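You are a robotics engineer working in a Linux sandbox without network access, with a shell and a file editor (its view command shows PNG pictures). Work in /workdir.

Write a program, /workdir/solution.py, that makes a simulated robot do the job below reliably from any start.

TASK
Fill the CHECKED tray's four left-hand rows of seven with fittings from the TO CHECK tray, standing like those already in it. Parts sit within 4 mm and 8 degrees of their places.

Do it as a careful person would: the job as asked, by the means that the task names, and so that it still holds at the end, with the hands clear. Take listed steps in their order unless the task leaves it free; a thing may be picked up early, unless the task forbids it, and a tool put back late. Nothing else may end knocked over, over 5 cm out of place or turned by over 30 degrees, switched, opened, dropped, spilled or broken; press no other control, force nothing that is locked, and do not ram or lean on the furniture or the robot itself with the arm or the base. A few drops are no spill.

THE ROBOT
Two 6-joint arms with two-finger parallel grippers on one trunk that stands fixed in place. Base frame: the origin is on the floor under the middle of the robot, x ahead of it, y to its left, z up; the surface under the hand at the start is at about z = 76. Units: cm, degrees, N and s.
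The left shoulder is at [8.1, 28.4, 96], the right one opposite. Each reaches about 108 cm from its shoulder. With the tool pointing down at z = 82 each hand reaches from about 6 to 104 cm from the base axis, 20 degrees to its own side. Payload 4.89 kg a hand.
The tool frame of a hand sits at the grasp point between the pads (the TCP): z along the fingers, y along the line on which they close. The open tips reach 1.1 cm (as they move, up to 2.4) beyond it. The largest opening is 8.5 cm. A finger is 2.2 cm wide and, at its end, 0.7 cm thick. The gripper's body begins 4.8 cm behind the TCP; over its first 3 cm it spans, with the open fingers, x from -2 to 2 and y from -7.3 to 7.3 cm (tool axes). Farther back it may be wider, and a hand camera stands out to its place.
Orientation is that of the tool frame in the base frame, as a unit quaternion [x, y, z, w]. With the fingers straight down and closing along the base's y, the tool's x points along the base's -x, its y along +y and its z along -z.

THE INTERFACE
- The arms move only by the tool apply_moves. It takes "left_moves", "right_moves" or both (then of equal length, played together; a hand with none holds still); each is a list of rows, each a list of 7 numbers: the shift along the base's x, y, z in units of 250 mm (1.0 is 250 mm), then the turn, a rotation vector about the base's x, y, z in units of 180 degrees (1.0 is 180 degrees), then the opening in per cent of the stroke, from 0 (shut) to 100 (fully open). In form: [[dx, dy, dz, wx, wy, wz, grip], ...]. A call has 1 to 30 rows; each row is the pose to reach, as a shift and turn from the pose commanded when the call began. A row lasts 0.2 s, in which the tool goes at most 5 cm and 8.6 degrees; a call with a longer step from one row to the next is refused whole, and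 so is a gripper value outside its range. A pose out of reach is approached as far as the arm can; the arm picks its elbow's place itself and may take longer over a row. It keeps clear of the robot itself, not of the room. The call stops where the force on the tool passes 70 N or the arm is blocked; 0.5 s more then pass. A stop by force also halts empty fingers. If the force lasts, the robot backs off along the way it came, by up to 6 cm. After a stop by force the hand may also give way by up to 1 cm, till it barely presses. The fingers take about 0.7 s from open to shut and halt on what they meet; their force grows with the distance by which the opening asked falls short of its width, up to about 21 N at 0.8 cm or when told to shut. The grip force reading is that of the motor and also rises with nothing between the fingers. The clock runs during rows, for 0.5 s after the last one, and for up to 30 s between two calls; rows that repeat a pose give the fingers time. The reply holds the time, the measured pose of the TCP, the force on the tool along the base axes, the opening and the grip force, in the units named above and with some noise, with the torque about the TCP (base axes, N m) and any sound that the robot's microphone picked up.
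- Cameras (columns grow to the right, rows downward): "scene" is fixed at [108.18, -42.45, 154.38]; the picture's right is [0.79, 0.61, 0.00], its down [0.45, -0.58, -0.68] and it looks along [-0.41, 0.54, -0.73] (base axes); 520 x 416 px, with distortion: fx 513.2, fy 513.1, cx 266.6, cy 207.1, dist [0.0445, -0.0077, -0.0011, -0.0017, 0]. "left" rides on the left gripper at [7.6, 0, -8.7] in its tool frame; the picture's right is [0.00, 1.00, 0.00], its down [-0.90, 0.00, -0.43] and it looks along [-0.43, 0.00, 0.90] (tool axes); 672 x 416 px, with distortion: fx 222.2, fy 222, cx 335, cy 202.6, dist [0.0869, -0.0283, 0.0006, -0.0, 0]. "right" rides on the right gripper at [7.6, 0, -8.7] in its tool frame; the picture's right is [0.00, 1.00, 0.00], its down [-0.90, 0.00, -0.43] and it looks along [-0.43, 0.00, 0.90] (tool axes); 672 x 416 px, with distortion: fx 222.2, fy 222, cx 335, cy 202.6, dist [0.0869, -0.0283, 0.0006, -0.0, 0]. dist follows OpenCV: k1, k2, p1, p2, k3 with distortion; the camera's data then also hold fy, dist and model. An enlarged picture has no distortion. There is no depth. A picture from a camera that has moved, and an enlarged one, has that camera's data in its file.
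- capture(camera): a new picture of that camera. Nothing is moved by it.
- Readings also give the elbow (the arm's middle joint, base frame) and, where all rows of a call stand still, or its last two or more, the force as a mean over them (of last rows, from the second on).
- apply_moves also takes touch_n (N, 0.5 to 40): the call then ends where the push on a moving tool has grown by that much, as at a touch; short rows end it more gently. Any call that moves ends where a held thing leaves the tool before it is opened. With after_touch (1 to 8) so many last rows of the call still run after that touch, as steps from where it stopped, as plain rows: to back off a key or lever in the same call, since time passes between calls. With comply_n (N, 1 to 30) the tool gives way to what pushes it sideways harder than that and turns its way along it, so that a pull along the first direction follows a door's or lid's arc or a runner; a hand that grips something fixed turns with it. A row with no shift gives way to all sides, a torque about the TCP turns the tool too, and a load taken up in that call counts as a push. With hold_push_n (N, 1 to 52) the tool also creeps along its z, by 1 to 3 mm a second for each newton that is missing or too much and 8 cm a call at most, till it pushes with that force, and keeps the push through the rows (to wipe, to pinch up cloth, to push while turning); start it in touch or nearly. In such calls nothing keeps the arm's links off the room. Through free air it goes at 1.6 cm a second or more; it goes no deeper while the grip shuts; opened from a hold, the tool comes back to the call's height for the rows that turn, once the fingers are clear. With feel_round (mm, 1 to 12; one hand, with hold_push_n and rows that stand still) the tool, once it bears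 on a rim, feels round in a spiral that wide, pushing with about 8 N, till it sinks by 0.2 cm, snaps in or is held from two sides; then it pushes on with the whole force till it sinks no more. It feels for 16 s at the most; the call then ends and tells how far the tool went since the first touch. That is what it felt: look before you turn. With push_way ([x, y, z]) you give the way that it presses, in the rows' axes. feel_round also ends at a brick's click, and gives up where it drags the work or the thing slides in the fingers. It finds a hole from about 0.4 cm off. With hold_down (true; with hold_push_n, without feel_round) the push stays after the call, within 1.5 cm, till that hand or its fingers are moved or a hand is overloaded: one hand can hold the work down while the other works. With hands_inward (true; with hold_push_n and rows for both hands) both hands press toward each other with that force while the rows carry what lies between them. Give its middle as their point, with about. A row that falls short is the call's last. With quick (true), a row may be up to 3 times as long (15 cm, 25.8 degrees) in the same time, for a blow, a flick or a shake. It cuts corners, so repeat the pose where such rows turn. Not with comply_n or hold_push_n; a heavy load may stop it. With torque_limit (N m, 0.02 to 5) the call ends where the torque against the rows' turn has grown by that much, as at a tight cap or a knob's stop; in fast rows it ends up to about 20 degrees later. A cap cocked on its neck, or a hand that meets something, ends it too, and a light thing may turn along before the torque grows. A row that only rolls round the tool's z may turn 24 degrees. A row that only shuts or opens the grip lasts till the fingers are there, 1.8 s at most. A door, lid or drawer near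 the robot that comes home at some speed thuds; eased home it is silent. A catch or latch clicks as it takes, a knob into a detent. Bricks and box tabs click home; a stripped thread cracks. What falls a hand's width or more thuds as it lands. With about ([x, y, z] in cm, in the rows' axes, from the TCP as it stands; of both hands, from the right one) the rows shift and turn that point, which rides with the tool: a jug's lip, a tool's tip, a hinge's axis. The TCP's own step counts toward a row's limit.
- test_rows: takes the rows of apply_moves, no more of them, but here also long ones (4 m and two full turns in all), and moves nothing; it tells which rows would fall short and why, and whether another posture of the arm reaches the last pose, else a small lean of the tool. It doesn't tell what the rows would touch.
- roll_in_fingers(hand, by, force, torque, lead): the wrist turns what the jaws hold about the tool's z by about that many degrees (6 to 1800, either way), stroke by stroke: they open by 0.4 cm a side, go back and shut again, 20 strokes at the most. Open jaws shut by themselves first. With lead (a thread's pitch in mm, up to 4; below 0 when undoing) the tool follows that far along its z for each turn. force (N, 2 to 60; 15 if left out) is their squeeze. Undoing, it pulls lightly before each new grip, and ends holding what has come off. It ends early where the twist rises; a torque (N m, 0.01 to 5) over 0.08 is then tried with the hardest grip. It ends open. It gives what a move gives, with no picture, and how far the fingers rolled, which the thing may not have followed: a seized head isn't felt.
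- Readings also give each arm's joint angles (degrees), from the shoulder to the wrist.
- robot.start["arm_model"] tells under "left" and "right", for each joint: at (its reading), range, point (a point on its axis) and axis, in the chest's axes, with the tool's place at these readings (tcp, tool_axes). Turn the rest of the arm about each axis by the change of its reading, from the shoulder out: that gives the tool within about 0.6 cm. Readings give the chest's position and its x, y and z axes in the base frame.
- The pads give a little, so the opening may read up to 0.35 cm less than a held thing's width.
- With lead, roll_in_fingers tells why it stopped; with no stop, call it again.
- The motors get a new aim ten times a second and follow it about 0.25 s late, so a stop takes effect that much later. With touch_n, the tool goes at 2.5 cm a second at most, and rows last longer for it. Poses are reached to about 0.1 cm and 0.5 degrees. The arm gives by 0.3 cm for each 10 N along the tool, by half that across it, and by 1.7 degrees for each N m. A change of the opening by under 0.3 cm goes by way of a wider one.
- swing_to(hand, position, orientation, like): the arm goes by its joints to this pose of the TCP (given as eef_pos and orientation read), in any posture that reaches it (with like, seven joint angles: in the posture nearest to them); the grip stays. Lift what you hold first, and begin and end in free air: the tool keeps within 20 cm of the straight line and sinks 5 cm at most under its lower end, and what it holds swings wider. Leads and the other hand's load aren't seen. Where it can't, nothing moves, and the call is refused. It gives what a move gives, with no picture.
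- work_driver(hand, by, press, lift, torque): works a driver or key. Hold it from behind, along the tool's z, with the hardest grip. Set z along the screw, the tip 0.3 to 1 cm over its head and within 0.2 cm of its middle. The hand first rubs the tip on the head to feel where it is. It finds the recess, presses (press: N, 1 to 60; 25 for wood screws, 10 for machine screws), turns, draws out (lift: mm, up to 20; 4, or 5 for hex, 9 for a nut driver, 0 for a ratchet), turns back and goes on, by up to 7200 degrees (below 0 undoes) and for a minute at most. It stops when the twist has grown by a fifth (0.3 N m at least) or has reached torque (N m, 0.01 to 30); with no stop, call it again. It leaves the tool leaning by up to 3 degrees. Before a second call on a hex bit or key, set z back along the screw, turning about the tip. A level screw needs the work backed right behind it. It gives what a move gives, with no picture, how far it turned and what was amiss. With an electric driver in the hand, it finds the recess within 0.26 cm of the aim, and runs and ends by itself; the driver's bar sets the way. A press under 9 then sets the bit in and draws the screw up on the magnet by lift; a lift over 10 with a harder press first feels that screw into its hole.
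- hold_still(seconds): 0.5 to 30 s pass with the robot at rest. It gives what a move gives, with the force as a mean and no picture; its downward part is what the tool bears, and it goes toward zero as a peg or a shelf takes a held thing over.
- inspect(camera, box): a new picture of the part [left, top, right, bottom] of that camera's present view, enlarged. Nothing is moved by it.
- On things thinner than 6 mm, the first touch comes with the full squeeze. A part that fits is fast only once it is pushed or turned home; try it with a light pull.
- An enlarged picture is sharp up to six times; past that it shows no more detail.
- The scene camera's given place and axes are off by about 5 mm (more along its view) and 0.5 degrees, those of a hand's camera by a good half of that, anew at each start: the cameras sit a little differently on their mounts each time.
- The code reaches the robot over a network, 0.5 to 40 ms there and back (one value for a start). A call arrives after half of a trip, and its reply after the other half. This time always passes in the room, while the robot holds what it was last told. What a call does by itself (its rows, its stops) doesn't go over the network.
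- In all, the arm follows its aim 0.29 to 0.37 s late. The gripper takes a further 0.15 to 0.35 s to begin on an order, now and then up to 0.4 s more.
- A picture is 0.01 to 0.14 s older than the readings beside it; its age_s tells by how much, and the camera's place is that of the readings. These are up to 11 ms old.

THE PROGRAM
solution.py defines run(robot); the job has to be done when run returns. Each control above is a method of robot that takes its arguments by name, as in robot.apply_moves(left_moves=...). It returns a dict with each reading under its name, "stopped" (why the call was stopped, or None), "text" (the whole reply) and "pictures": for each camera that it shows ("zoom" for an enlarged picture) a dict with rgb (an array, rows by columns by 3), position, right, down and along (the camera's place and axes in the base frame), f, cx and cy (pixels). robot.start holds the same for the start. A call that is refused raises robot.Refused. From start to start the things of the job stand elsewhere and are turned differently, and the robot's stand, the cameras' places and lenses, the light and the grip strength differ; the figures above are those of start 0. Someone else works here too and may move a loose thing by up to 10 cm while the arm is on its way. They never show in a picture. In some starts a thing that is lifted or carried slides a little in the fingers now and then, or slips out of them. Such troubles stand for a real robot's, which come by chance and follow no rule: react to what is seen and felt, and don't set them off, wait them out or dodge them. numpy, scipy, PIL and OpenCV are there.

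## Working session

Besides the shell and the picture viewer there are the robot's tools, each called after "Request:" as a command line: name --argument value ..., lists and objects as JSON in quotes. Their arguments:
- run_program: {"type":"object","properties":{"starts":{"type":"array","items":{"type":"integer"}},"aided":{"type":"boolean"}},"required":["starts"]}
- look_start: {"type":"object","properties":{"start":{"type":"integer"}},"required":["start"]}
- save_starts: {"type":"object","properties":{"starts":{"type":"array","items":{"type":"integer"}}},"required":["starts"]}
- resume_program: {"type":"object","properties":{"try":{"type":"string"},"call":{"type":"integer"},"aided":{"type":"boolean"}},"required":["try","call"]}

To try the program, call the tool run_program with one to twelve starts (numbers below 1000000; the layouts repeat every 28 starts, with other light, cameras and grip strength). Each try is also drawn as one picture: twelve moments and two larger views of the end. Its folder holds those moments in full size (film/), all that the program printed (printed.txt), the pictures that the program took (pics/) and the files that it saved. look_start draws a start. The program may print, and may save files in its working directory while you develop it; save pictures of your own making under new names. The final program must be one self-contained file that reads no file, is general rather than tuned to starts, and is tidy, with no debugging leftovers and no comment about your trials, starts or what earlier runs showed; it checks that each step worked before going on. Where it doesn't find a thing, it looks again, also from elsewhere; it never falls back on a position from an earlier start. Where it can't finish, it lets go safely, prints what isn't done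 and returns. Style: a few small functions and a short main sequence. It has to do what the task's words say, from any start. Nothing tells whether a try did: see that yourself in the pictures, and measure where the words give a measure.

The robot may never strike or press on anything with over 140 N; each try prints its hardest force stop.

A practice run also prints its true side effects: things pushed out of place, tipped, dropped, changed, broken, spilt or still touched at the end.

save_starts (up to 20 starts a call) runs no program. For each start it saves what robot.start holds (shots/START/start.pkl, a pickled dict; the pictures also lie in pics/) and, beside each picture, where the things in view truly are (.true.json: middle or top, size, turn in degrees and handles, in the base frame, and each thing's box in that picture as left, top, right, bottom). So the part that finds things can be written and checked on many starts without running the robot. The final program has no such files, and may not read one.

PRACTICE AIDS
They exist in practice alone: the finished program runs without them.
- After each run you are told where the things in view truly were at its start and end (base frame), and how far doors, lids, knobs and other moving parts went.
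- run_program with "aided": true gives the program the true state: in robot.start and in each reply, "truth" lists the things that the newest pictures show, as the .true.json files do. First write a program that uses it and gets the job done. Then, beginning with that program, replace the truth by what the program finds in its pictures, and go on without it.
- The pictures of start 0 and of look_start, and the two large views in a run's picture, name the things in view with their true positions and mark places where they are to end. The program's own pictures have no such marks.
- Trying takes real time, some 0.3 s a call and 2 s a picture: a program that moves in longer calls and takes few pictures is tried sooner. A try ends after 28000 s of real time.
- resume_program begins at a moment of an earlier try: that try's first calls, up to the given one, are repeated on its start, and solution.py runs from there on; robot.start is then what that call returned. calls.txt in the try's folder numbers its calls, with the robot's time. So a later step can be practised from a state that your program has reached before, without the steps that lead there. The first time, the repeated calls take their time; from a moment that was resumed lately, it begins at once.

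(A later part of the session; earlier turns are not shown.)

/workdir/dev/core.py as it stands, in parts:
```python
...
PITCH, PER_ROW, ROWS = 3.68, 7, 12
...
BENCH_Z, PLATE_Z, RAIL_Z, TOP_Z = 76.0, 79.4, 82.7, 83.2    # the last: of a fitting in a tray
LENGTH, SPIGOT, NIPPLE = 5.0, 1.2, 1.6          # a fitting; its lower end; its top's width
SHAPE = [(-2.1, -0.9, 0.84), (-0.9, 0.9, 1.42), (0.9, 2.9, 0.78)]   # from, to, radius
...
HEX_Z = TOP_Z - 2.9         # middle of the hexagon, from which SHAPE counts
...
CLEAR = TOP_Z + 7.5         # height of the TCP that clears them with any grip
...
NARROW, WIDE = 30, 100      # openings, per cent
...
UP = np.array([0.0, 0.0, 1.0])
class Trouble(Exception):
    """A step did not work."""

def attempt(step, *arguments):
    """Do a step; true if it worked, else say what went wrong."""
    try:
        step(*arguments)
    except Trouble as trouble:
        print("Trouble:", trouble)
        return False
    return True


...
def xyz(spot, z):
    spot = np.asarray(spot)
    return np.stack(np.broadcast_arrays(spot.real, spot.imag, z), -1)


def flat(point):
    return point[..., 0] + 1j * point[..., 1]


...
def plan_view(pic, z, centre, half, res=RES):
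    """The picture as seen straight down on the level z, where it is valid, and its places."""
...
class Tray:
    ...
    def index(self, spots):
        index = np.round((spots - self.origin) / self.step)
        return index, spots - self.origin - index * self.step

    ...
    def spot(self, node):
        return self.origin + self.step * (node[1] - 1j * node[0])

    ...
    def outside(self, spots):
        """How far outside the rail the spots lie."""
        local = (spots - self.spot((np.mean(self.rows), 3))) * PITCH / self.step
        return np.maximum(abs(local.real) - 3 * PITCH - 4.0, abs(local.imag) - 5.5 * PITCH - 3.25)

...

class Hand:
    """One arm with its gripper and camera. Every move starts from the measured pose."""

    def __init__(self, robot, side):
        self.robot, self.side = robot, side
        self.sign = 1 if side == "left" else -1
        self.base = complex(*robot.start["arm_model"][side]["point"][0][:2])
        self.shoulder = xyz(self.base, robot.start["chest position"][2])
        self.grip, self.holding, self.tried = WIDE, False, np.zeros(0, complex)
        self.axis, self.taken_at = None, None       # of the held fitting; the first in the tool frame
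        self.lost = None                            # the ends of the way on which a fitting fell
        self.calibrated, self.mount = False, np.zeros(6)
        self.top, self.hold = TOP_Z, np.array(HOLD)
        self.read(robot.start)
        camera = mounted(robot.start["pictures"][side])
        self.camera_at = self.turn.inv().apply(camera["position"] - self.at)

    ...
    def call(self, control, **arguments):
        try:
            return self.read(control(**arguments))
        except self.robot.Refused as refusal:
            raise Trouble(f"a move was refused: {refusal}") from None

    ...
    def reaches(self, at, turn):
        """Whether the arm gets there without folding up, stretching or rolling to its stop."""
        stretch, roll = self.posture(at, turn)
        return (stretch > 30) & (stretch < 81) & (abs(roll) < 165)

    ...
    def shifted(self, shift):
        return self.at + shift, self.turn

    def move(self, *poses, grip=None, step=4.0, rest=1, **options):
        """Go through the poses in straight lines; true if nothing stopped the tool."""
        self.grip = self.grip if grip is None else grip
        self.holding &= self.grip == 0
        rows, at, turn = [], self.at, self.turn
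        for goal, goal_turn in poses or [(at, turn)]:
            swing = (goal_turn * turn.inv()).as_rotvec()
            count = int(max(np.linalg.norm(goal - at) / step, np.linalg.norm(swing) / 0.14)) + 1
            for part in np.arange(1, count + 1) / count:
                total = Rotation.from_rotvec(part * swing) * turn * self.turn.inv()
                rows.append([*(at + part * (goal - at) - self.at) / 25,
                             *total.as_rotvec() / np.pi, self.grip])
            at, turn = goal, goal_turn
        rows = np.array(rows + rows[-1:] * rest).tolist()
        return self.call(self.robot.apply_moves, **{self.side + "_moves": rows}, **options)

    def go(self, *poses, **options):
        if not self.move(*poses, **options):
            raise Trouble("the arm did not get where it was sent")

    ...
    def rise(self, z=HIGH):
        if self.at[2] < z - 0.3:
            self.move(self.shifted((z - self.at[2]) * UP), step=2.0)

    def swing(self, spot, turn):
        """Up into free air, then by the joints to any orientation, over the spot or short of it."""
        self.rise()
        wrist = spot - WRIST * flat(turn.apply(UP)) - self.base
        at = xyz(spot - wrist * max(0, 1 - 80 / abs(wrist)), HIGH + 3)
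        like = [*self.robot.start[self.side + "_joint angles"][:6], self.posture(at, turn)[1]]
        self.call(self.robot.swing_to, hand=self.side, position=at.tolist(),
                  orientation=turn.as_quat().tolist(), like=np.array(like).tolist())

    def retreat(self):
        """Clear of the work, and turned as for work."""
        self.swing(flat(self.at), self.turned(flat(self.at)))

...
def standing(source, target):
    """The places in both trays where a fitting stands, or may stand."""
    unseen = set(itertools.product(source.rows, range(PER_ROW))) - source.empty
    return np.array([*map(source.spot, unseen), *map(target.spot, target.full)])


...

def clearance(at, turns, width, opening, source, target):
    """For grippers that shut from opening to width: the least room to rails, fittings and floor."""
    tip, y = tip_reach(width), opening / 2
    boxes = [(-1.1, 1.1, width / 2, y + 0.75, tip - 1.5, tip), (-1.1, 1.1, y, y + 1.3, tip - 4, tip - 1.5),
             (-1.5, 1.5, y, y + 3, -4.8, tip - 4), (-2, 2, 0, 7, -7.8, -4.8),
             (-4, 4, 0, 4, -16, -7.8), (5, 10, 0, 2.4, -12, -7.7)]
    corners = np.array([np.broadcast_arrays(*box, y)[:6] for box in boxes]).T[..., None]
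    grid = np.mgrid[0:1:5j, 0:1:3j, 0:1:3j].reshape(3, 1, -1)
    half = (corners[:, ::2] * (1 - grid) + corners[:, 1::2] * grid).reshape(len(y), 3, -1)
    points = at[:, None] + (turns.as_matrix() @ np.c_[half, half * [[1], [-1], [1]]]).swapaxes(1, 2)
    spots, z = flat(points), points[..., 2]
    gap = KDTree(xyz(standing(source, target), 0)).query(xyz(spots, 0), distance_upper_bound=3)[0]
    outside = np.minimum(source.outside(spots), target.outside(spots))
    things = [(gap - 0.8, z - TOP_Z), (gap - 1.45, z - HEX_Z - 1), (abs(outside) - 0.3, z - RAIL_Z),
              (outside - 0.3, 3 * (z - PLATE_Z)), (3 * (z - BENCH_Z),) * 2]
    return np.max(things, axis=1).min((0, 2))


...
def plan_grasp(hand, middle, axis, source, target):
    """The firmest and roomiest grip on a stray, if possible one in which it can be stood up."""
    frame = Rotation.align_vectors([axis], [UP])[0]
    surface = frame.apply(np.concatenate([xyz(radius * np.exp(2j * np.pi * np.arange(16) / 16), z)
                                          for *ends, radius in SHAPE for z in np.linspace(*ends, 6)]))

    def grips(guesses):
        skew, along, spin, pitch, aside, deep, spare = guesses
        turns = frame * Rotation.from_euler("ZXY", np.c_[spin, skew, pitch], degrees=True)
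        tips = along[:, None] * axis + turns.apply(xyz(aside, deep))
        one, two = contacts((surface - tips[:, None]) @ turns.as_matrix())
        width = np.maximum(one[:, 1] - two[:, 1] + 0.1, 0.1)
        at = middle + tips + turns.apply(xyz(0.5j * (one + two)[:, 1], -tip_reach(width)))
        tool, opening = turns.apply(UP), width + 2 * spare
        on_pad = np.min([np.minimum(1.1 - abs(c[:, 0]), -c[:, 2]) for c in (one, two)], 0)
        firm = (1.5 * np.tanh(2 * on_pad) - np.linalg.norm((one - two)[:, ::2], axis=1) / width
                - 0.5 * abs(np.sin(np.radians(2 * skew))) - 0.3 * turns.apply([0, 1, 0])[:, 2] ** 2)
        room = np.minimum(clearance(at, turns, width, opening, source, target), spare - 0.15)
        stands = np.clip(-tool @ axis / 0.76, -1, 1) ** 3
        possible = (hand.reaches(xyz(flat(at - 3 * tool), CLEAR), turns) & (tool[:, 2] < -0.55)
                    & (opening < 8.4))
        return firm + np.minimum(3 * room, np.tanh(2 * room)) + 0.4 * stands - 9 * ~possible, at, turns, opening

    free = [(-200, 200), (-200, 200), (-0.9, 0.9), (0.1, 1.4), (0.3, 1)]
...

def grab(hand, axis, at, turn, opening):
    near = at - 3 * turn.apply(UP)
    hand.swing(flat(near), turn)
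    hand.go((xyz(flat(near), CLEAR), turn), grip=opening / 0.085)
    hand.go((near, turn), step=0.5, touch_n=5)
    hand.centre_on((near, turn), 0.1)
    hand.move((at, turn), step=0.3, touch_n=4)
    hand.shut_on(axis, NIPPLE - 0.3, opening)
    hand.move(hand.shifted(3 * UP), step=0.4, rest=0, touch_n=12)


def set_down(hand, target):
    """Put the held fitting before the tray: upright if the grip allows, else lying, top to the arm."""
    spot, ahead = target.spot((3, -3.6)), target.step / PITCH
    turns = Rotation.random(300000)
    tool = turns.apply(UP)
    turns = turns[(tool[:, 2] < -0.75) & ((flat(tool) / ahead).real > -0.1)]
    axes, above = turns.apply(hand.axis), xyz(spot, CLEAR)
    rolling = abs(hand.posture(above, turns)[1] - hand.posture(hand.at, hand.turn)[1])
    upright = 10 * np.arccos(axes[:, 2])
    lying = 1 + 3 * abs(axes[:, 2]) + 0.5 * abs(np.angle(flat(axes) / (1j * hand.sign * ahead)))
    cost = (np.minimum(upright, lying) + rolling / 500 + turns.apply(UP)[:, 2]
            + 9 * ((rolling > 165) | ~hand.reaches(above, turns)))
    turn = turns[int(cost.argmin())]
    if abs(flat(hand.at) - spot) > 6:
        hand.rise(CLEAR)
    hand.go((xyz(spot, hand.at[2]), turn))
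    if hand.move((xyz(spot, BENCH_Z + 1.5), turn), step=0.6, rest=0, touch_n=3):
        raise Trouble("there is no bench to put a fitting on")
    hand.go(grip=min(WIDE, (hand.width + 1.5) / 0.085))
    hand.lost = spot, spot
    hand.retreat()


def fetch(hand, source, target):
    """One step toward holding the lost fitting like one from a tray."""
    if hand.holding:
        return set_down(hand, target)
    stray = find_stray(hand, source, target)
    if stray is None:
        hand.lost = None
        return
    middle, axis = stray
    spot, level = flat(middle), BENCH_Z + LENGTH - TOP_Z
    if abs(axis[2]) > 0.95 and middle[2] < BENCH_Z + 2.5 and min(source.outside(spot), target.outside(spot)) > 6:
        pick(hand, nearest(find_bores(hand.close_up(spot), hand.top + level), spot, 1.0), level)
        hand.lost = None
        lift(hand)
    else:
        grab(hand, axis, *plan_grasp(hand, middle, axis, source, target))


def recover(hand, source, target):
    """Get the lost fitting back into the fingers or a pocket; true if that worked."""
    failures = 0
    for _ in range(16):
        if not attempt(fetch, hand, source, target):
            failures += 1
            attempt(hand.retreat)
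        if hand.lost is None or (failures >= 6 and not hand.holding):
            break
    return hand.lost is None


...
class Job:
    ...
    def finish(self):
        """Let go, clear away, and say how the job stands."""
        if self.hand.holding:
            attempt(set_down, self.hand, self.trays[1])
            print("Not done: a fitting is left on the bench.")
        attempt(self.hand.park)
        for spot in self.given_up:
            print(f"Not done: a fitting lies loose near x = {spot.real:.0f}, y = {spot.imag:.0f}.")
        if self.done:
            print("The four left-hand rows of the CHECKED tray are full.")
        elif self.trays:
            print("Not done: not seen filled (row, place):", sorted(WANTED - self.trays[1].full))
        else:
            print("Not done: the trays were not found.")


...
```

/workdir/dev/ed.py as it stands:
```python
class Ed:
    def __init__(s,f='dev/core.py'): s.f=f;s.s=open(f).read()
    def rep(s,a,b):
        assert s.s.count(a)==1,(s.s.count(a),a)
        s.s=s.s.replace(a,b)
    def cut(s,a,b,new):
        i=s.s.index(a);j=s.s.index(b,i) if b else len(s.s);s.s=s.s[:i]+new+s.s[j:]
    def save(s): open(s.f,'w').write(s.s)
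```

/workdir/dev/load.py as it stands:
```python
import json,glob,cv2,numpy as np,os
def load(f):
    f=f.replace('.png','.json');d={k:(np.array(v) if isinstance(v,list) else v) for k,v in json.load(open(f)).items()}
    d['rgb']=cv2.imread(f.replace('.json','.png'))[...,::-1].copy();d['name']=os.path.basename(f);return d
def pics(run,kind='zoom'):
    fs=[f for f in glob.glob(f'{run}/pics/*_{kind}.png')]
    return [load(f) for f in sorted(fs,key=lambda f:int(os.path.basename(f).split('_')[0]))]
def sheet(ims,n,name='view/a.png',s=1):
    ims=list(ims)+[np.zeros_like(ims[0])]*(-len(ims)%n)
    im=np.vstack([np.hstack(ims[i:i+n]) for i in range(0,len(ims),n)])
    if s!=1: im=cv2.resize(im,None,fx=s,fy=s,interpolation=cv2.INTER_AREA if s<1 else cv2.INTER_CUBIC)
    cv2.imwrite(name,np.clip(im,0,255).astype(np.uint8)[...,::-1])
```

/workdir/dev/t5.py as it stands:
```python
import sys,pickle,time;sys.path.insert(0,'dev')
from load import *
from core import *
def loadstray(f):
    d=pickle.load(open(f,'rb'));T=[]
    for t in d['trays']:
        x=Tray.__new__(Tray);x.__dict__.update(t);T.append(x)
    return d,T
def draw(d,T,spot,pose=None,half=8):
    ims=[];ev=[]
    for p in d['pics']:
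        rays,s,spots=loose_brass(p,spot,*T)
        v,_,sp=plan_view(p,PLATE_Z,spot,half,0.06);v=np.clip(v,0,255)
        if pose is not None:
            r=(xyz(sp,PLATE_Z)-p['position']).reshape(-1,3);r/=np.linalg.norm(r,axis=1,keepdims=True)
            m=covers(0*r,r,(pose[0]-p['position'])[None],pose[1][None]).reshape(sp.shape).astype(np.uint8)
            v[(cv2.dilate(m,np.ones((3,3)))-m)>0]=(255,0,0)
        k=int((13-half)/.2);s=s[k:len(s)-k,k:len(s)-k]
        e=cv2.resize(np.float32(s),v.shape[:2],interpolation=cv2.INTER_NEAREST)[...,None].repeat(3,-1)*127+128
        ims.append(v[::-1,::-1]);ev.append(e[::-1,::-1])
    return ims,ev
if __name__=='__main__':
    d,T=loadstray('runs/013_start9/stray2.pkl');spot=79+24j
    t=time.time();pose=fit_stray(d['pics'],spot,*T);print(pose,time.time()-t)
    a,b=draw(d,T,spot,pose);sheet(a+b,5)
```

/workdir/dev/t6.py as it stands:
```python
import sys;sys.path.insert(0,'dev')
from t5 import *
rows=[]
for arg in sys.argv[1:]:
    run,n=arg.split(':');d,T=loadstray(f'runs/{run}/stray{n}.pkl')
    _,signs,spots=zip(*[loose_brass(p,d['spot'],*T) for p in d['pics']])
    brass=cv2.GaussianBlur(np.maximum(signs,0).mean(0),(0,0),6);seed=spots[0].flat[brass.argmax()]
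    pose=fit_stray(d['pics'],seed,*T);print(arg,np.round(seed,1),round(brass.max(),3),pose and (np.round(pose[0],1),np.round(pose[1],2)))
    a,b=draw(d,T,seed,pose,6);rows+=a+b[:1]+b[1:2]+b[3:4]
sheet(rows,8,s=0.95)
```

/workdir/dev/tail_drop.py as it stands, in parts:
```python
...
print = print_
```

```bash
cd /workdir; python3 dev/t6.py 018_start7:20 018_start7:23 018_start7:25; grep -v -E "confirm|  in |  foot" runs/018_start2/log.txt | awk '$1>215 && $1<334' | cut -c1-230;  awk '$1>950 && $1<1000' runs/018_start7/log.txt
```

```text
018_start7:20 (68-3.9j) 0.265 (array([68. , -3.5, 80.8]), array([-0.04, -1.  ,  0.05]))
018_start7:23 (68.2-4.8j) 0.284 (array([68. , -4.4, 80.9]), array([-0.02, -0.99,  0.14]))
018_start7:25 (68.2-4.8j) 0.281 (array([68. , -4.4, 80.8]), array([-0.03, -1.  ,  0.09]))
 225.1 survey left [(np.complex128(58.58+8.73j), 0.9, 46, 3), (np.complex128(60.89-2.66j), -0.0, 18, 33)] holes 10
 233.5   grip (62.22+8.76j) 1.56 24.6
 234.9 place (2, 0)
 254.4   grip (80.68+9.11j) 1.58 24.7
 255.9 place (3, 6)
 255.9 DROP at row 1 of 7
 257.9 STOP the held thing left the tool (forced) [ 79.43 -10.19  90.81] 2.38
 257.9 TROUBLE in read Trouble('a fitting slipped out of the fingers')
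 257.9 PRINT Trouble: a fitting slipped out of the fingers
 260.8   swung left [ 79.46 -10.19 102.18] [23.5, 43.3, 0.0, 62.0, 138.2, 77.6, 161.7]
 260.8 FETCH [80.64 +9.1j  79.43-10.19j]
 270.2 STRAY 4 (81.84+3.5j) [82.56  3.33 77.34] [ 0.56 -0.83 -0.01]
 284.4 STRAY 5 (81.96+3.33j) [82.52  3.37 77.45] [ 0.59 -0.81 -0.01]
 284.4 GRASP lean 4 ax [ 0.87 -0.5  -0.  ] mid [-0.1  0.   1.5] op 4.47 room 0.44
 303.2   swung left [ 76.37   6.54 102.22] [16.0, 44.3, 0.0, 44.9, 85.8, 86.9, 112.3]
 312.5 GRASP short by 0.09
 314.4 GRASP shut 3.41
 316.8 FETCH [82.52+3.37j 82.52+3.37j]
 321.4 SHORT ['left hand out of reach, approached as far as the arm can: row 8 (row 8: joint 6 at its end (1 is at the shoulder); short by 1.8 cm and 8.0 degrees)']
 321.4 TROUBLE in go Trouble('the arm did not get where it was sent')
 321.4 PRINT Trouble: the arm did not get where it was sent
 325.1   swung left [ 70.89  -2.38 102.16] [20.3, 27.8, 0.0, 87.8, 148.2, 76.5, 159.9]
 325.1 FETCH [82.52+3.37j 82.52+3.37j]
 326.7 SHORT ['left hand out of reach, approached as far as the arm can: row 2 (row 2: joint 6 at its end (1 is at the shoulder); short by 0.4 cm and 3.0 degrees)']
 326.7 TROUBLE in go Trouble('the arm did not get where it was sent')
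 326.7 PRINT Trouble: the arm did not get where it was sent
 327.9   swung left [ 69.02  -3.18 102.19] [21.3, 26.4, 0.0, 89.9, 148.8, 76.2, 159.6]
 327.9 FETCH [82.52+3.37j 82.52+3.37j]
 329.6 SHORT ['left hand out of reach, approached as far as the arm can: row 3 (row 3: joint 6 at its end (1 is at the shoulder); short by 1.3 cm and 9.0 degrees)']
 329.6 TROUBLE in go Trouble('the arm did not get where it was sent')
 329.6 PRINT Trouble: the arm did not get where it was sent
 330.9   swung left [ 67.26  -3.92 102.21] [22.4, 25.2, 0.0, 91.8, 149.6, 76.2, 159.6]
 330.9 FETCH [82.52+3.37j 82.52+3.37j]
 332.6 SHORT ['left hand out of reach, approached as far as the arm can: row 3 (row 3: joint 6 at its end (1 is at the shoulder); short by 1.2 cm and 9.0 degrees)']
 332.6 TROUBLE in go Trouble('the arm did not get where it was sent')
 332.6 PRINT Trouble: the arm did not get where it was sent
 333.8   swung left [ 65.76  -4.59 102.22] [23.2, 24.3, 0.0, 93.2, 149.9, 76.1, 159.5]
 333.8 FETCH [82.52+3.37j 82.52+3.37j]
 952.9 STRAY 20 (67.99-3.92j) [67.97 -3.46 80.87] [-0.04 -1.    0.05]
 952.9 GRASP lean 3 ax [-0.04  1.    0.01] mid [-0.3 -0.4  1.1] op 6.43 room -0.03
 979.3   swung right [ 68.33  -3.62 102.24] [22.3, 34.0, 0.0, 62.8, 95.7, 93.8, -157.6]
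 986.2 GRASP short by 2.58
 989.6 TROUBLE in shut_on Trouble('the fingers missed a fitting')
 989.6 PRINT Trouble: the fingers missed a fitting
 999.0   swung right [ 68.38  -3.53 102.23] [16.5, 21.2, 0.0, 97.5, 151.0, 76.1, 158.9]
 999.0 FETCH [67.97-3.46j 67.97-3.46j]
```

View /workdir/view/a.png

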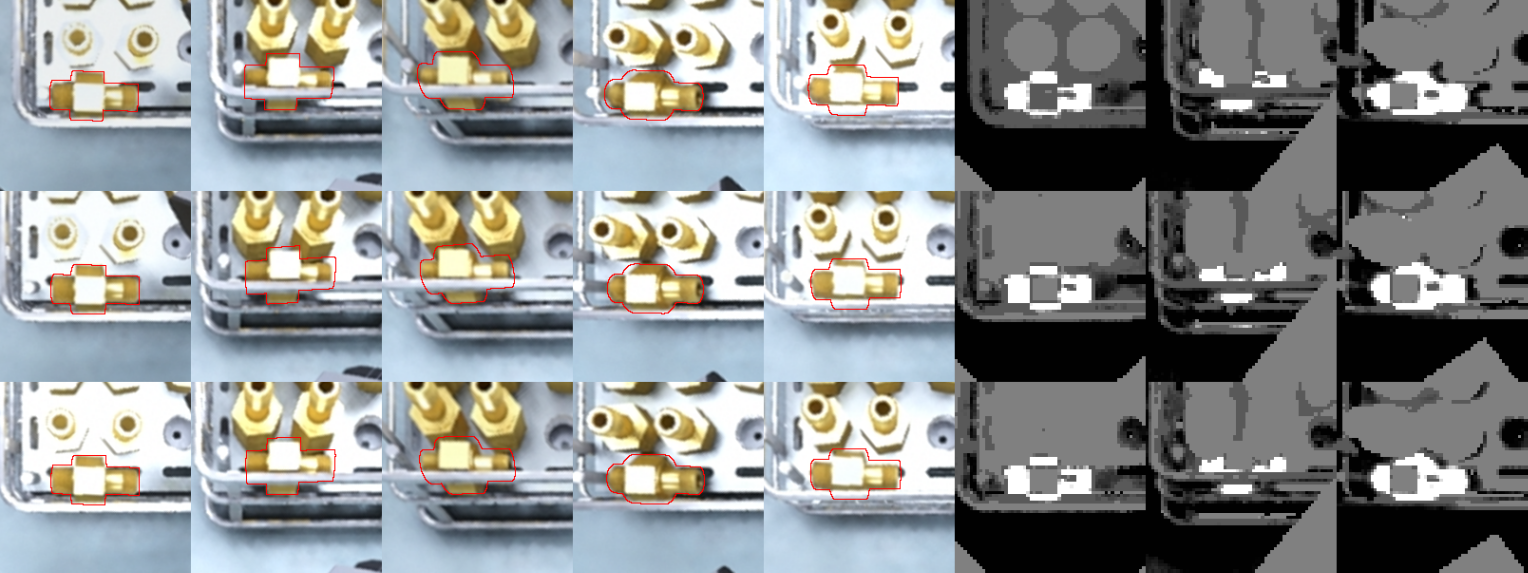

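```bash
cd /workdir; cat dev/t5.py; cat > dev/t10.py <<'E'
import sys;sys.path.insert(0,'dev')
from t5 import *
rows=[]
Z=float(sys.argv[1])
for arg in sys.argv[2:]:
    run,n=arg.split(':');d,T=loadstray(f'runs/{run}/stray{n}.pkl')
    for p in d['pics'][:4]:
        v,valid,spots=plan_view(p,Z,d['spot'],7.5,0.04)
        v=np.uint8(np.clip(v,0,255)).copy()
        for t in T:
            v[abs(t.outside(spots))<0.025]=(255,0,0)
        for s in standing(*T): v[abs(spots-s)<0.08]=(0,0,255)
        rows.append(v[::-1,::-1])
sheet(rows,4,s=1)
E
python3 dev/t10.py 82.5 018_start7:20 018_start16:16
```

```text
import sys,pickle,time;sys.path.insert(0,'dev')
from load import *
from core import *
def loadstray(f):
    d=pickle.load(open(f,'rb'));T=[]
    for t in d['trays']:
        x=Tray.__new__(Tray);x.__dict__.update(t);T.append(x)
    return d,T
def draw(d,T,spot,pose=None,half=8):
    ims=[];ev=[]
    for p in d['pics']:
        rays,s,spots=loose_brass(p,spot,*T)
        v,_,sp=plan_view(p,PLATE_Z,spot,half,0.06);v=np.clip(v,0,255)
        if pose is not None:
            r=(xyz(sp,PLATE_Z)-p['position']).reshape(-1,3);r/=np.linalg.norm(r,axis=1,keepdims=True)
            m=covers(0*r,r,(pose[0]-p['position'])[None],pose[1][None]).reshape(sp.shape).astype(np.uint8)
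            v[(cv2.dilate(m,np.ones((3,3)))-m)>0]=(255,0,0)
        k=int((13-half)/.2);s=s[k:len(s)-k,k:len(s)-k]
        e=cv2.resize(np.float32(s),v.shape[:2],interpolation=cv2.INTER_NEAREST)[...,None].repeat(3,-1)*127+128
        ims.append(v[::-1,::-1]);ev.append(e[::-1,::-1])
    return ims,ev
if __name__=='__main__':
    d,T=loadstray('runs/013_start9/stray2.pkl');spot=79+24j
    t=time.time();pose=fit_stray(d['pics'],spot,*T);print(pose,time.time()-t)
    a,b=draw(d,T,spot,pose);sheet(a+b,5)
```

View /workdir/view/a.png

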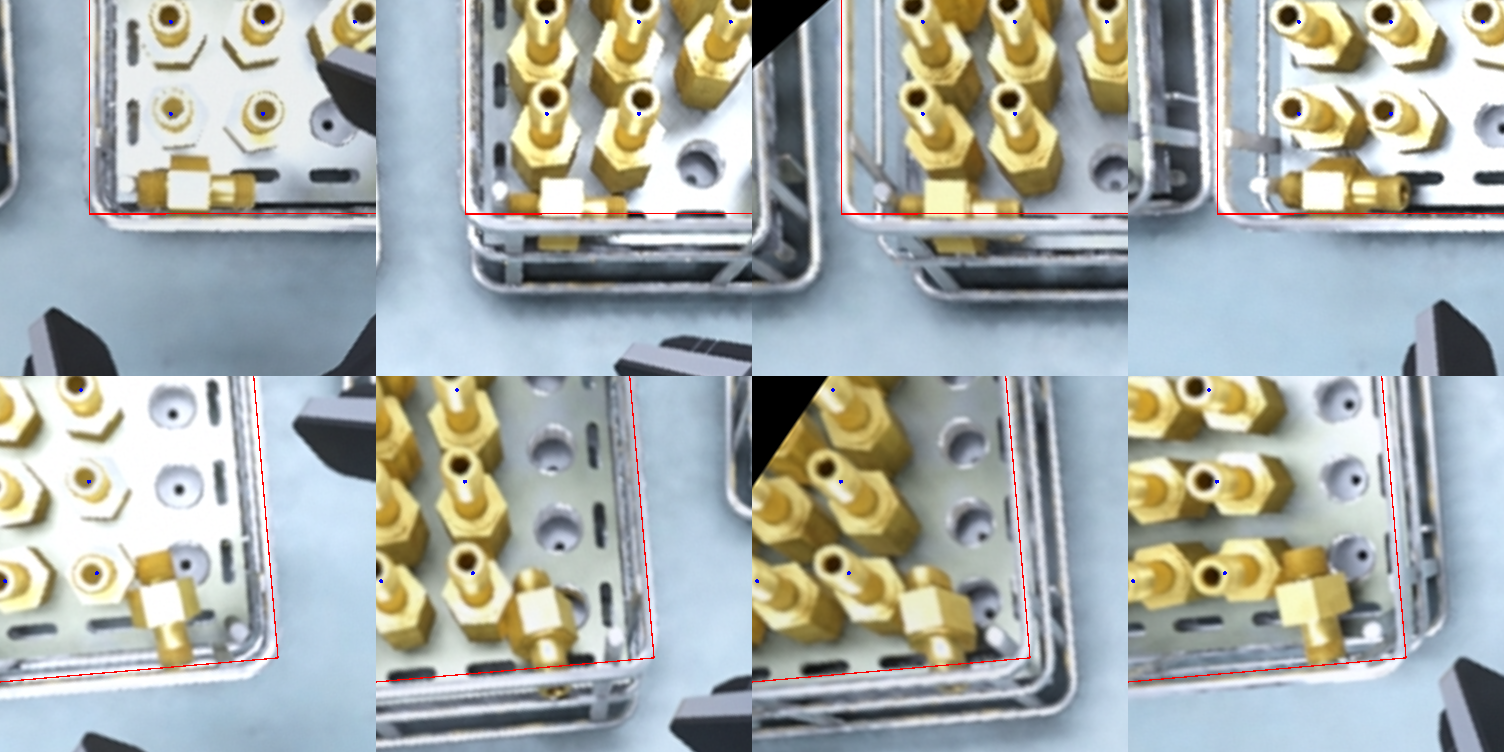

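```bash
cd /workdir; cp dev/core.py dev/v018.py; python3 - <<'E'
import sys;sys.path.insert(0,'dev')
from ed import Ed
e=Ed()
e.rep('''    def outside(self, spots):
        """How far outside the rail the spots lie."""
        local = (spots - self.spot((np.mean(self.rows), 3))) * PITCH / self.step
        return np.maximum(abs(local.real) - 3 * PITCH - 4.0, abs(local.imag) - 5.5 * PITCH - 3.25)
''','''    def from_corner(self, spots):
        """How far the spots lie beyond the nearest corner pocket, along the rows and across."""
        local = (spots - self.spot((np.mean(self.rows), 3))) * PITCH / self.step
        return abs(local.real) - 3 * PITCH + 1j * (abs(local.imag) - 5.5 * PITCH)

    def outside(self, spots):
        """How far outside the rail the spots lie."""
        beyond = self.from_corner(spots) - RAIL
        return np.maximum(beyond.real, beyond.imag)
''')
e.rep('''LENGTH, SPIGOT''','''RAIL, POST = 4.45 + 2.9j, 2.9 + 1.75j           # a tray's rail and post, from its corner pocket
LENGTH, SPIGOT''')
e.save()
E
sed -i 's/v\[abs(t.outside(spots))<0.025\]=(255,0,0)/v[abs(t.outside(spots))<0.025]=(255,0,0);v[abs(abs(t.from_corner(spots)-POST)-.4)<0.03]=(255,0,0)/' dev/t10.py
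python3 - <<'E'
import sys,glob;sys.path.insert(0,'dev')
from t5 import *
for f in sorted(glob.glob('runs/01[5-8]*/stray*.pkl')):
    d,T=loadstray(f)
    for k,t in enumerate(T):
        c=t.from_corner(d['spot'])
        if abs(c-POST)<4: print(f[5:],k,np.round((d['spot']-t.spot((np.mean(t.rows),3)))/t.step,1),end='; ')
E
```

```text
015_start13/stray112.pkl 1 (-3.1+6.7j); 015_start13/stray135.pkl 1 (-3.2+6.6j); 015_start13/stray143.pkl 1 (-3.2+6.7j); 015_start13/stray158.pkl 1 (-3.1+6.7j); 015_start13/stray166.pkl 1 (-3.1+6.7j); 015_start13/stray19.pkl 1 (-3.2+6.7j); 015_start13/stray30.pkl 1 (-3.1+6.6j); 015_start13/stray55.pkl 1 (-3.1+6.7j); 015_start13/stray68.pkl 1 (-3.1+6.7j); 015_start13/stray75.pkl 1 (-3.2+6.6j); 015_start13/stray8.pkl 1 (-3.1+6.6j); 015_start13/stray86.pkl 0 (3-5.5j); 016_start14/stray14.pkl 1 (-3.2+5.2j); 016_start14/stray23.pkl 1 (-3.2+5.2j); 016_start14/stray32.pkl 1 (-3.2+5.2j); 016_start14/stray41.pkl 1 (-3.2+5.2j); 016_start14/stray50.pkl 1 (-3.2+5.2j); 016_start14/stray59.pkl 1 (-3.2+5.2j); 016_start16/stray10.pkl 1 (-3+5.8j); 016_start2/stray11.pkl 0 (3-5.5j); 016_start20/stray9.pkl 0 (-3-5.5j); 016_start7/stray8.pkl 0 (-3-5.5j); 018_start16/stray16.pkl 0 (-3-5.5j); 018_start16/stray17.pkl 0 (-3.6-5.2j); 018_start16/stray19.pkl 0 (-3.7-5.1j); 018_start16/stray20.pkl 0 (-3.8-5.4j); 018_start16/stray22.pkl 0 (-3.5-5.2j); 018_start16/stray23.pkl 0 (-3.7-5.2j); 018_start16/stray7.pkl 0 (3.3-6.9j); 018_start2/stray4.pkl 0 (3-5.5j); 018_start20/stray22.pkl 1 (-2.8+6.3j); 018_start20/stray25.pkl 0 (-3.4-6.9j); 018_start20/stray25.pkl 1 (-3.9+6.9j); 018_start20/stray7.pkl 0 (-3-5.5j); 018_start20/stray8.pkl 1 (-3.3+6.9j); 018_start7/stray19.pkl 0 (-3.5-6.1j); 018_start7/stray20.pkl 1 (-3.8+5.3j); 018_start7/stray21.pkl 1 (-3.8+5.3j); 018_start7/stray22.pkl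 1 (-3.8+5.3j); 018_start7/stray23.pkl 1 (-3.8+5.3j); 018_start7/stray24.pkl 1 (-3.8+5.1j); 018_start7/stray25.pkl 1 (-3.8+5.1j); 018_start7/stray4.pkl 0 (-3-5.5j); 
```

```bash
cd /workdir; python3 dev/t10.py 82.5 018_start16:7 016_start2:11 018_start20:25
```

```text
(no output)
```

View /workdir/view/a.png

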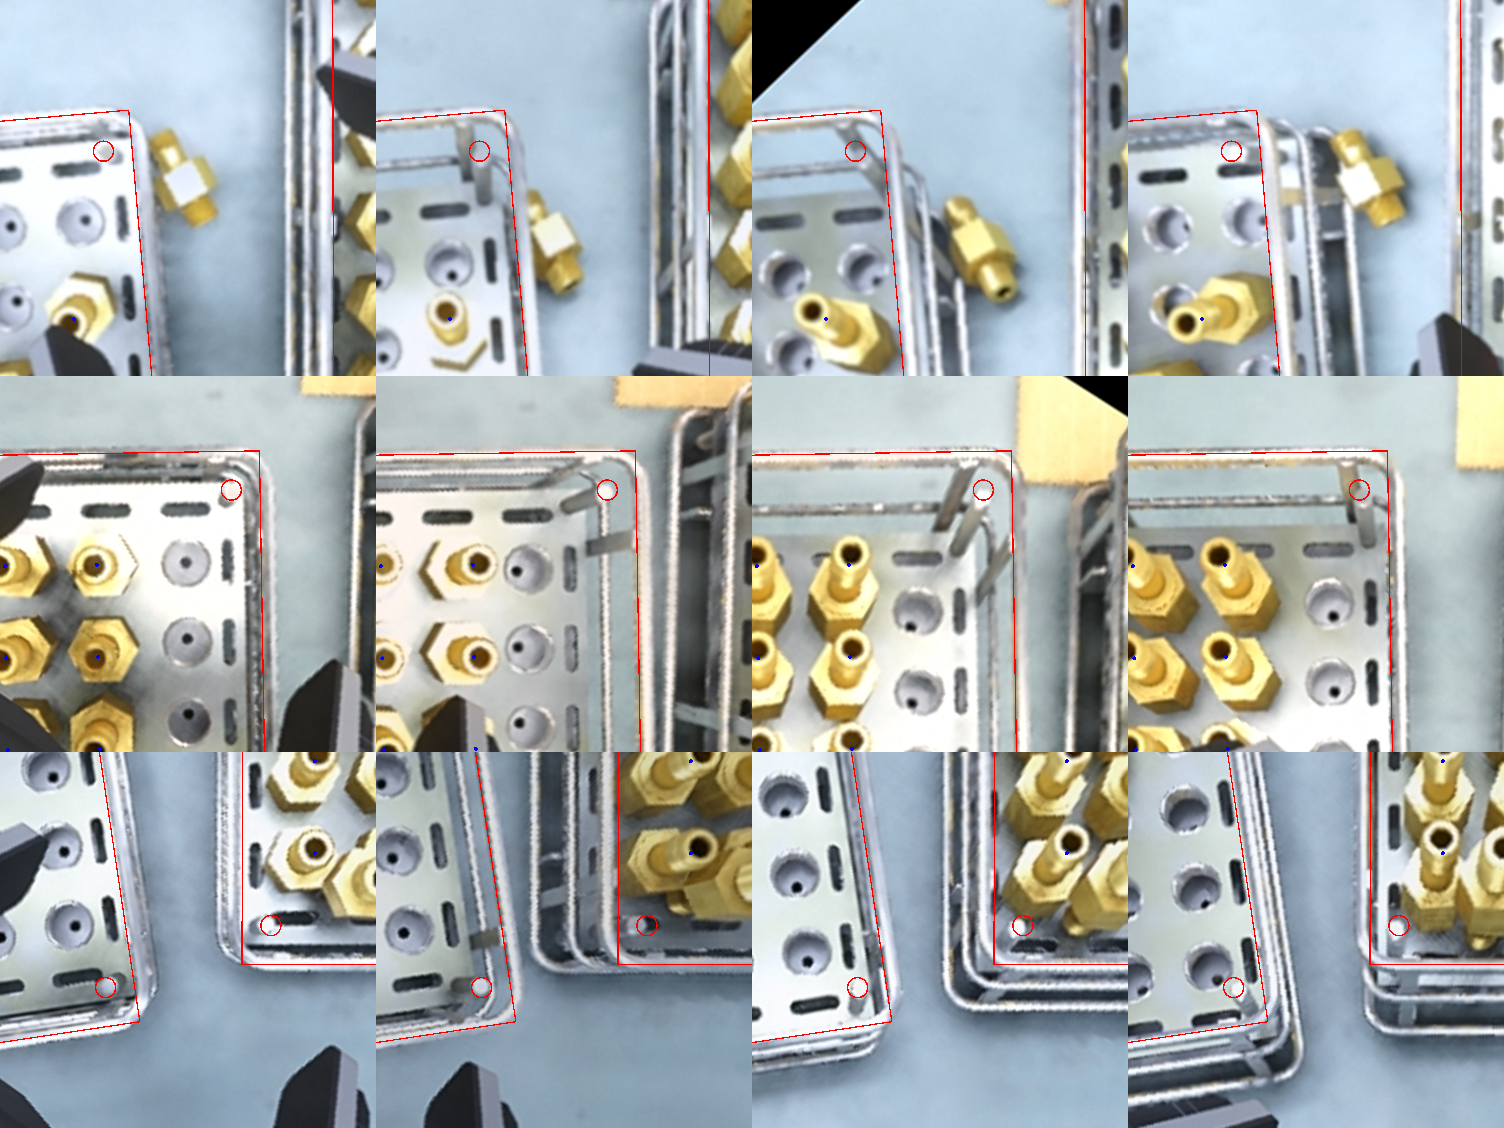

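```bash
cd /workdir; python3 - <<'E'
import sys;sys.path.insert(0,'dev')
from ed import Ed
e=Ed()
e.rep("4.45 + 2.9j, 2.9 + 1.75j           #","4.4 + 3.15j, 2.9 + 1.75j           #")
e.rep('''        rows, at, turn = [], self.at, self.turn
        for goal, goal_turn in poses or [(at, turn)]:
            swing = (goal_turn * turn.inv()).as_rotvec()
            count = int(max(np.linalg.norm(goal - at) / step, np.linalg.norm(swing) / 0.14)) + 1
            for part in np.arange(1, count + 1) / count:
                total = Rotation.from_rotvec(part * swing) * turn * self.turn.inv()
                rows.append([*(at + part * (goal - at) - self.at) / 25,
                             *total.as_rotvec() / np.pi, self.grip])
            at, turn = goal, goal_turn
        rows = np.array(rows + rows[-1:] * rest).tolist()
        return self.call(self.robot.apply_moves, **{self.side + "_moves": rows}, **options)
''','''        path, start = [], (self.at, self.turn)
        for goal in poses or [start]:
            far, angle = np.linalg.norm(goal[0] - start[0]), (goal[1] * start[1].inv()).magnitude()
            count = int(max(far / step, angle / 0.14)) + 1
            path += [between(start, goal, n / count) for n in range(1, count + 1)]
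            start = goal
        path += path[-1:] * rest
        return all(self.play(path[n:n + 30], **options) for n in range(0, len(path), 30))

    def play(self, path, **options):
        rows = [np.r_[(at - self.at) / 25, (turn * self.turn.inv()).as_rotvec() / np.pi, self.grip]
                for at, turn in path]
        options[self.side + "_moves"] = np.array(rows).tolist()
        return self.call(self.robot.apply_moves, **options)
''')
e.rep('''class Hand:
''','''def between(start, goal, part):
    """The pose that lies this part of the way from start to goal."""
    swing = (goal[1] * start[1].inv()).as_rotvec()
    return start[0] + part * (goal[0] - start[0]), Rotation.from_rotvec(part * swing) * start[1]


class Hand:
''')
e.rep('''        self.call(self.robot.swing_to, hand=self.side, position=at.tolist(),
                  orientation=turn.as_quat().tolist(), like=np.array(like).tolist())
''','''        if not attempt(self.call, self.robot.swing_to, hand=self.side, position=at.tolist(),
                       orientation=turn.as_quat().tolist(), like=np.array(like).tolist()):
            self.go((at, turn))
''')
e.rep('''def attempt(step, *arguments):''','''def attempt(step, *arguments, **named):''')
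e.rep('''        step(*arguments)
''','''        step(*arguments, **named)
''')
e.rep('''        self.lost = None                            # the ends of the way on which a fitting fell
''','''        self.lost = None                            # the ends of the way on which a fitting fell
        self.misses = []                            # poses in which it could not be picked up
''')
# clearance
e.rep('''    boxes = [(-1.1, 1.1, width / 2, y + 0.75, tip - 1.5, tip), (-1.1, 1.1, y, y + 1.3, tip - 4, tip - 1.5),
             (-1.5, 1.5, y, y + 3, -4.8, tip - 4), (-2, 2, 0, 7, -7.8, -4.8),
             (-4, 4, 0, 4, -16, -7.8), (5, 10, 0, 2.4, -12, -7.7)]
''','''    boxes = [(-1.1, 1.1, width / 2, y + 0.75, tip - 1.5, tip),
             (-1.1, 1.1, width / 2, y + 1.3, tip - 4, tip - 1.5),
             (-1.5, 1.5, y, y + 3, -4.8, tip - 4), (-2, 2, 0, 7, -7.8, -4.8),
             (-4, 4, 0, 4, -16, -7.8), (5, 10, 0, 2.4, -12, -7.7)]
''')
e.rep('''    gap = KDTree(xyz(standing(source, target), 0)).query(xyz(spots, 0), distance_upper_bound=3)[0]
    outside = np.minimum(source.outside(spots), target.outside(spots))
    things = [(gap - 0.8, z - TOP_Z), (gap - 1.45, z - HEX_Z - 1), (abs(outside) - 0.3, z - RAIL_Z),
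              (outside - 0.3, 3 * (z - PLATE_Z)), (3 * (z - BENCH_Z),) * 2]
    return np.max(things, axis=1).min((0, 2))
''','''    fitting, post, rail = distances(spots, source, target)
    things = [(fitting - 0.8, z - TOP_Z), (fitting - 1.45, z - HEX_Z - 1),
              (np.minimum(post - 0.5, abs(rail) - 0.3), z - RAIL_Z),
              (rail - 0.3, 3 * (z - PLATE_Z)), (3 * (z - BENCH_Z),) * 2]
    return np.max(things, axis=1).min((0, 2))
''')
e.rep('''def clearance(''','''def distances(spots, source, target):
    """From the nearest standing fitting, corner post and rail; the last is below 0 in a tray."""
    fittings = KDTree(xyz(standing(source, target), 0))
    return (fittings.query(xyz(spots, 0), distance_upper_bound=3)[0],
            np.minimum(*(abs(tray.from_corner(spots) - POST) for tray in (source, target))),
            np.minimum(source.outside(spots), target.outside(spots)))


def skin(axis):
    """Points all over a fitting with this axis, from its middle, and the fitting's own axes."""
    frame = Rotation.align_vectors([axis], [UP])[0]
    circle = np.exp(2j * np.pi * np.arange(16) / 16)
    points = [xyz(radius * circle, z) for *ends, radius in SHAPE for z in np.linspace(*ends, 6)]
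    return frame.apply(np.concatenate(points)), frame


def clearance(''')
e.rep('''    frame = Rotation.align_vectors([axis], [UP])[0]
    surface = frame.apply(np.concatenate([xyz(radius * np.exp(2j * np.pi * np.arange(16) / 16), z)
                                          for *ends, radius in SHAPE for z in np.linspace(*ends, 6)]))
''','''    surface, frame = skin(axis)
''')
e.rep('''        return firm + np.minimum(3 * room, np.tanh(2 * room)) + 0.4 * stands - 9 * ~possible, at, turns, opening
''','''        missed = sum((np.linalg.norm(at - place, axis=1) < 1.5)
                     & (abs((turn.inv() * turns).apply([0, 1, 0])[:, 1]) > 0.9)
                     for place, turn in hand.misses)
        score = firm + np.minimum(3 * room, np.tanh(2 * room)) + 0.4 * stands - 0.7 * missed
        return score - 9 * ~possible, at, turns, opening
''')
e.rep('''def grab(hand, axis, at, turn, opening):
    near = at - 3 * turn.apply(UP)
    hand.swing(flat(near), turn)
''','''def way_out(hand, middle, axis, source, target):
    """The level shift that draws a lying fitting from under a rail, to the fingers' side."""
    shifts = np.outer(np.arange(0, 5, 0.25), np.exp(2j * np.pi * np.arange(24) / 24)).ravel()
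    side = np.sign(distances(flat(hand.at + hand.turn.apply(UP)), source, target)[2])
    fitting, _, rail = distances(flat(middle + skin(axis)[0]) + shifts[:, None], source, target)
    room = np.minimum(side * rail - 0.4, fitting - 0.9).min(1)
    best = shifts[np.argmax(np.minimum(room, 0.2) - 0.1 * abs(shifts))]
    return xyz(best * (middle[2] < RAIL_Z - 1.4 and abs(rail[0]).min() < 0.6), 0)


def grab(hand, middle, axis, source, target):
    at, turn, opening = plan_grasp(hand, middle, axis, source, target)
    hand.misses.append((at, turn))
    near = at - 3 * turn.apply(UP)
    hand.swing(flat(near), turn)
''')
e.rep('''    hand.move(hand.shifted(3 * UP), step=0.4, rest=0, touch_n=12)
''','''    aside = way_out(hand, middle, axis, source, target)
    hand.move(hand.shifted(0.3 * UP), hand.shifted(aside + 0.4 * UP), step=0.4, touch_n=10)
    hand.move(hand.shifted(3 * UP), step=0.4, rest=0, touch_n=12)


def put_down(hand):
    """Lower what is held until it touches, and let go."""
    if hand.move(hand.shifted((BENCH_Z + 1.5 - hand.at[2]) * UP), step=0.6, rest=0, touch_n=3):
        raise Trouble("there is no bench to put a fitting on")
    hand.go(grip=min(WIDE, (hand.width + 1.5) / 0.085))
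    hand.lost, hand.misses = (flat(hand.at),) * 2, []
    hand.retreat()
''')
i=e.s.index('def set_down(');j=e.s.index('def fetch(')
e.s=e.s[:i]+'''def set_down(hand, target):
    """Put the held fitting before the tray: upright if the grip allows, else with its top aside."""
    spot, ahead = target.spot((3, -3.6)), target.step / PITCH
    if abs(flat(hand.at) - spot) > 6:
        hand.rise(CLEAR)
    turns = Rotation.random(300000)
    tool = turns.apply(UP)
    turns = turns[(tool[:, 2] < -0.75) & ((flat(tool) / ahead).real > -0.1)]
    axes, above = turns.apply(hand.axis), xyz(spot, min(hand.at[2], CLEAR))
    upright = 10 * np.arccos(axes[:, 2])
    lying = 1 + 3 * abs(axes[:, 2]) + 0.5 * abs(np.angle(flat(axes) / (1j * hand.sign * ahead)))
    stuck = sum(~hand.reaches(*between((hand.at, hand.turn), (above, turns), part))
                for part in np.linspace(0.1, 1, 10))
    cost = (np.minimum(upright, lying) + (turns * hand.turn.inv()).magnitude() / 9
            + turns.apply(UP)[:, 2] + 9 * stuck)
    hand.go((above, turns[int(cost.argmin())]))
    put_down(hand)


'''+e.s[j:]
e.rep('''    if abs(axis[2]) > 0.95 and middle[2] < BENCH_Z + 2.5 and min(source.outside(spot), target.outside(spot)) > 6:
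''','''    if abs(axis[2]) > 0.95 and middle[2] < BENCH_Z + 2.5 and distances(spot, source, target)[2] > 6:
''')
e.rep('''        grab(hand, axis, *plan_grasp(hand, middle, axis, source, target))
''','''        grab(hand, middle, axis, source, target)
''')
e.rep('''    for _ in range(16):
        if not attempt(fetch''','''    for _ in range(24):
        if not attempt(fetch''')
e.rep('''            attempt(set_down, self.hand, self.trays[1])
            print("Not done: a fitting is left on the bench.")
''','''            if not attempt(set_down, self.hand, self.trays[1]) and self.hand.holding:
                attempt(put_down, self.hand)
            self.given_up.append(self.hand.lost[1] if self.hand.lost else flat(self.hand.at))
''')
e.save()
E
awk 'length>100{print FILENAME": "FNR": "length}' dev/core.py; cat dev/smoke.py
```

```text
dev/core.py: 286: 102
dev/core.py: 328: 105
dev/core.py: 627: 101
dev/core.py: 775: 101
import sys,pickle,os,time;sys.path.insert(0,'/workdir');os.chdir('/tmp')
import solution as S,numpy as np
from scipy.spatial.transform import Rotation as R
class Fake:
    class Refused(Exception):pass
    def __init__(s):
        s.start=pickle.load(open('/workdir/shots/2/start.pkl','rb'));s.r=dict(s.start)
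    def apply_moves(s,touch_n=None,**k):
        (key,rows),=k.items();side=key.split('_')[0];assert len(rows)<=30,len(rows);r=np.array(rows[-1]);s.r=dict(s.r,stopped='touch' if touch_n==3 else None)
        s.r[side+'_eef_pos']=np.array(s.r[side+'_eef_pos'])+25*r[:3];s.r[side+'_orientation']=(R.from_rotvec(r[3:6]*np.pi)*R.from_quat(s.r[side+'_orientation'])).as_quat();s.r[side+'_gripper_width']=max(2.8,r[6]*.085)
        if touch_n==3: print('down',np.round(R.from_quat(s.r[side+'_orientation']).apply(h.axis),2),np.round(R.from_quat(s.r[side+'_orientation']).apply([0,0,1]),2))
        return s.r
    def swing_to(s,hand,position,orientation,like):
        s.r=dict(s.r,stopped=None);s.r[hand+'_eef_pos']=position;s.r[hand+'_orientation']=orientation;return s.r
    def capture(s,camera): return s.start
f=Fake();h=S.Hand(f,'left');d=pickle.load(open('/workdir/runs/016_start2/stray4.pkl','rb'));T=[]
for t in d['trays']:
    x=S.Tray.__new__(S.Tray);x.__dict__.update(t);T.append(x)
for m,a in(([47.8,-13.7,77.2],[0,1,0]),([47.8,-13.7,77.2],[0,-1,0]),([60.3,2.5,77.4],[-.8,.6,0])):
    m,a=np.array(m),np.array(a,float)
    S.grab(h,a,*S.plan_grasp(h,m,a,*T));print(np.round(h.axis,2),np.round(h.turn.apply([0,0,1]),2),h.posture(h.at,h.turn));t=time.time();S.set_down(h,T[1]);print(time.time()-t)
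S.run(Fake()) if len(sys.argv)>1 else 0
```

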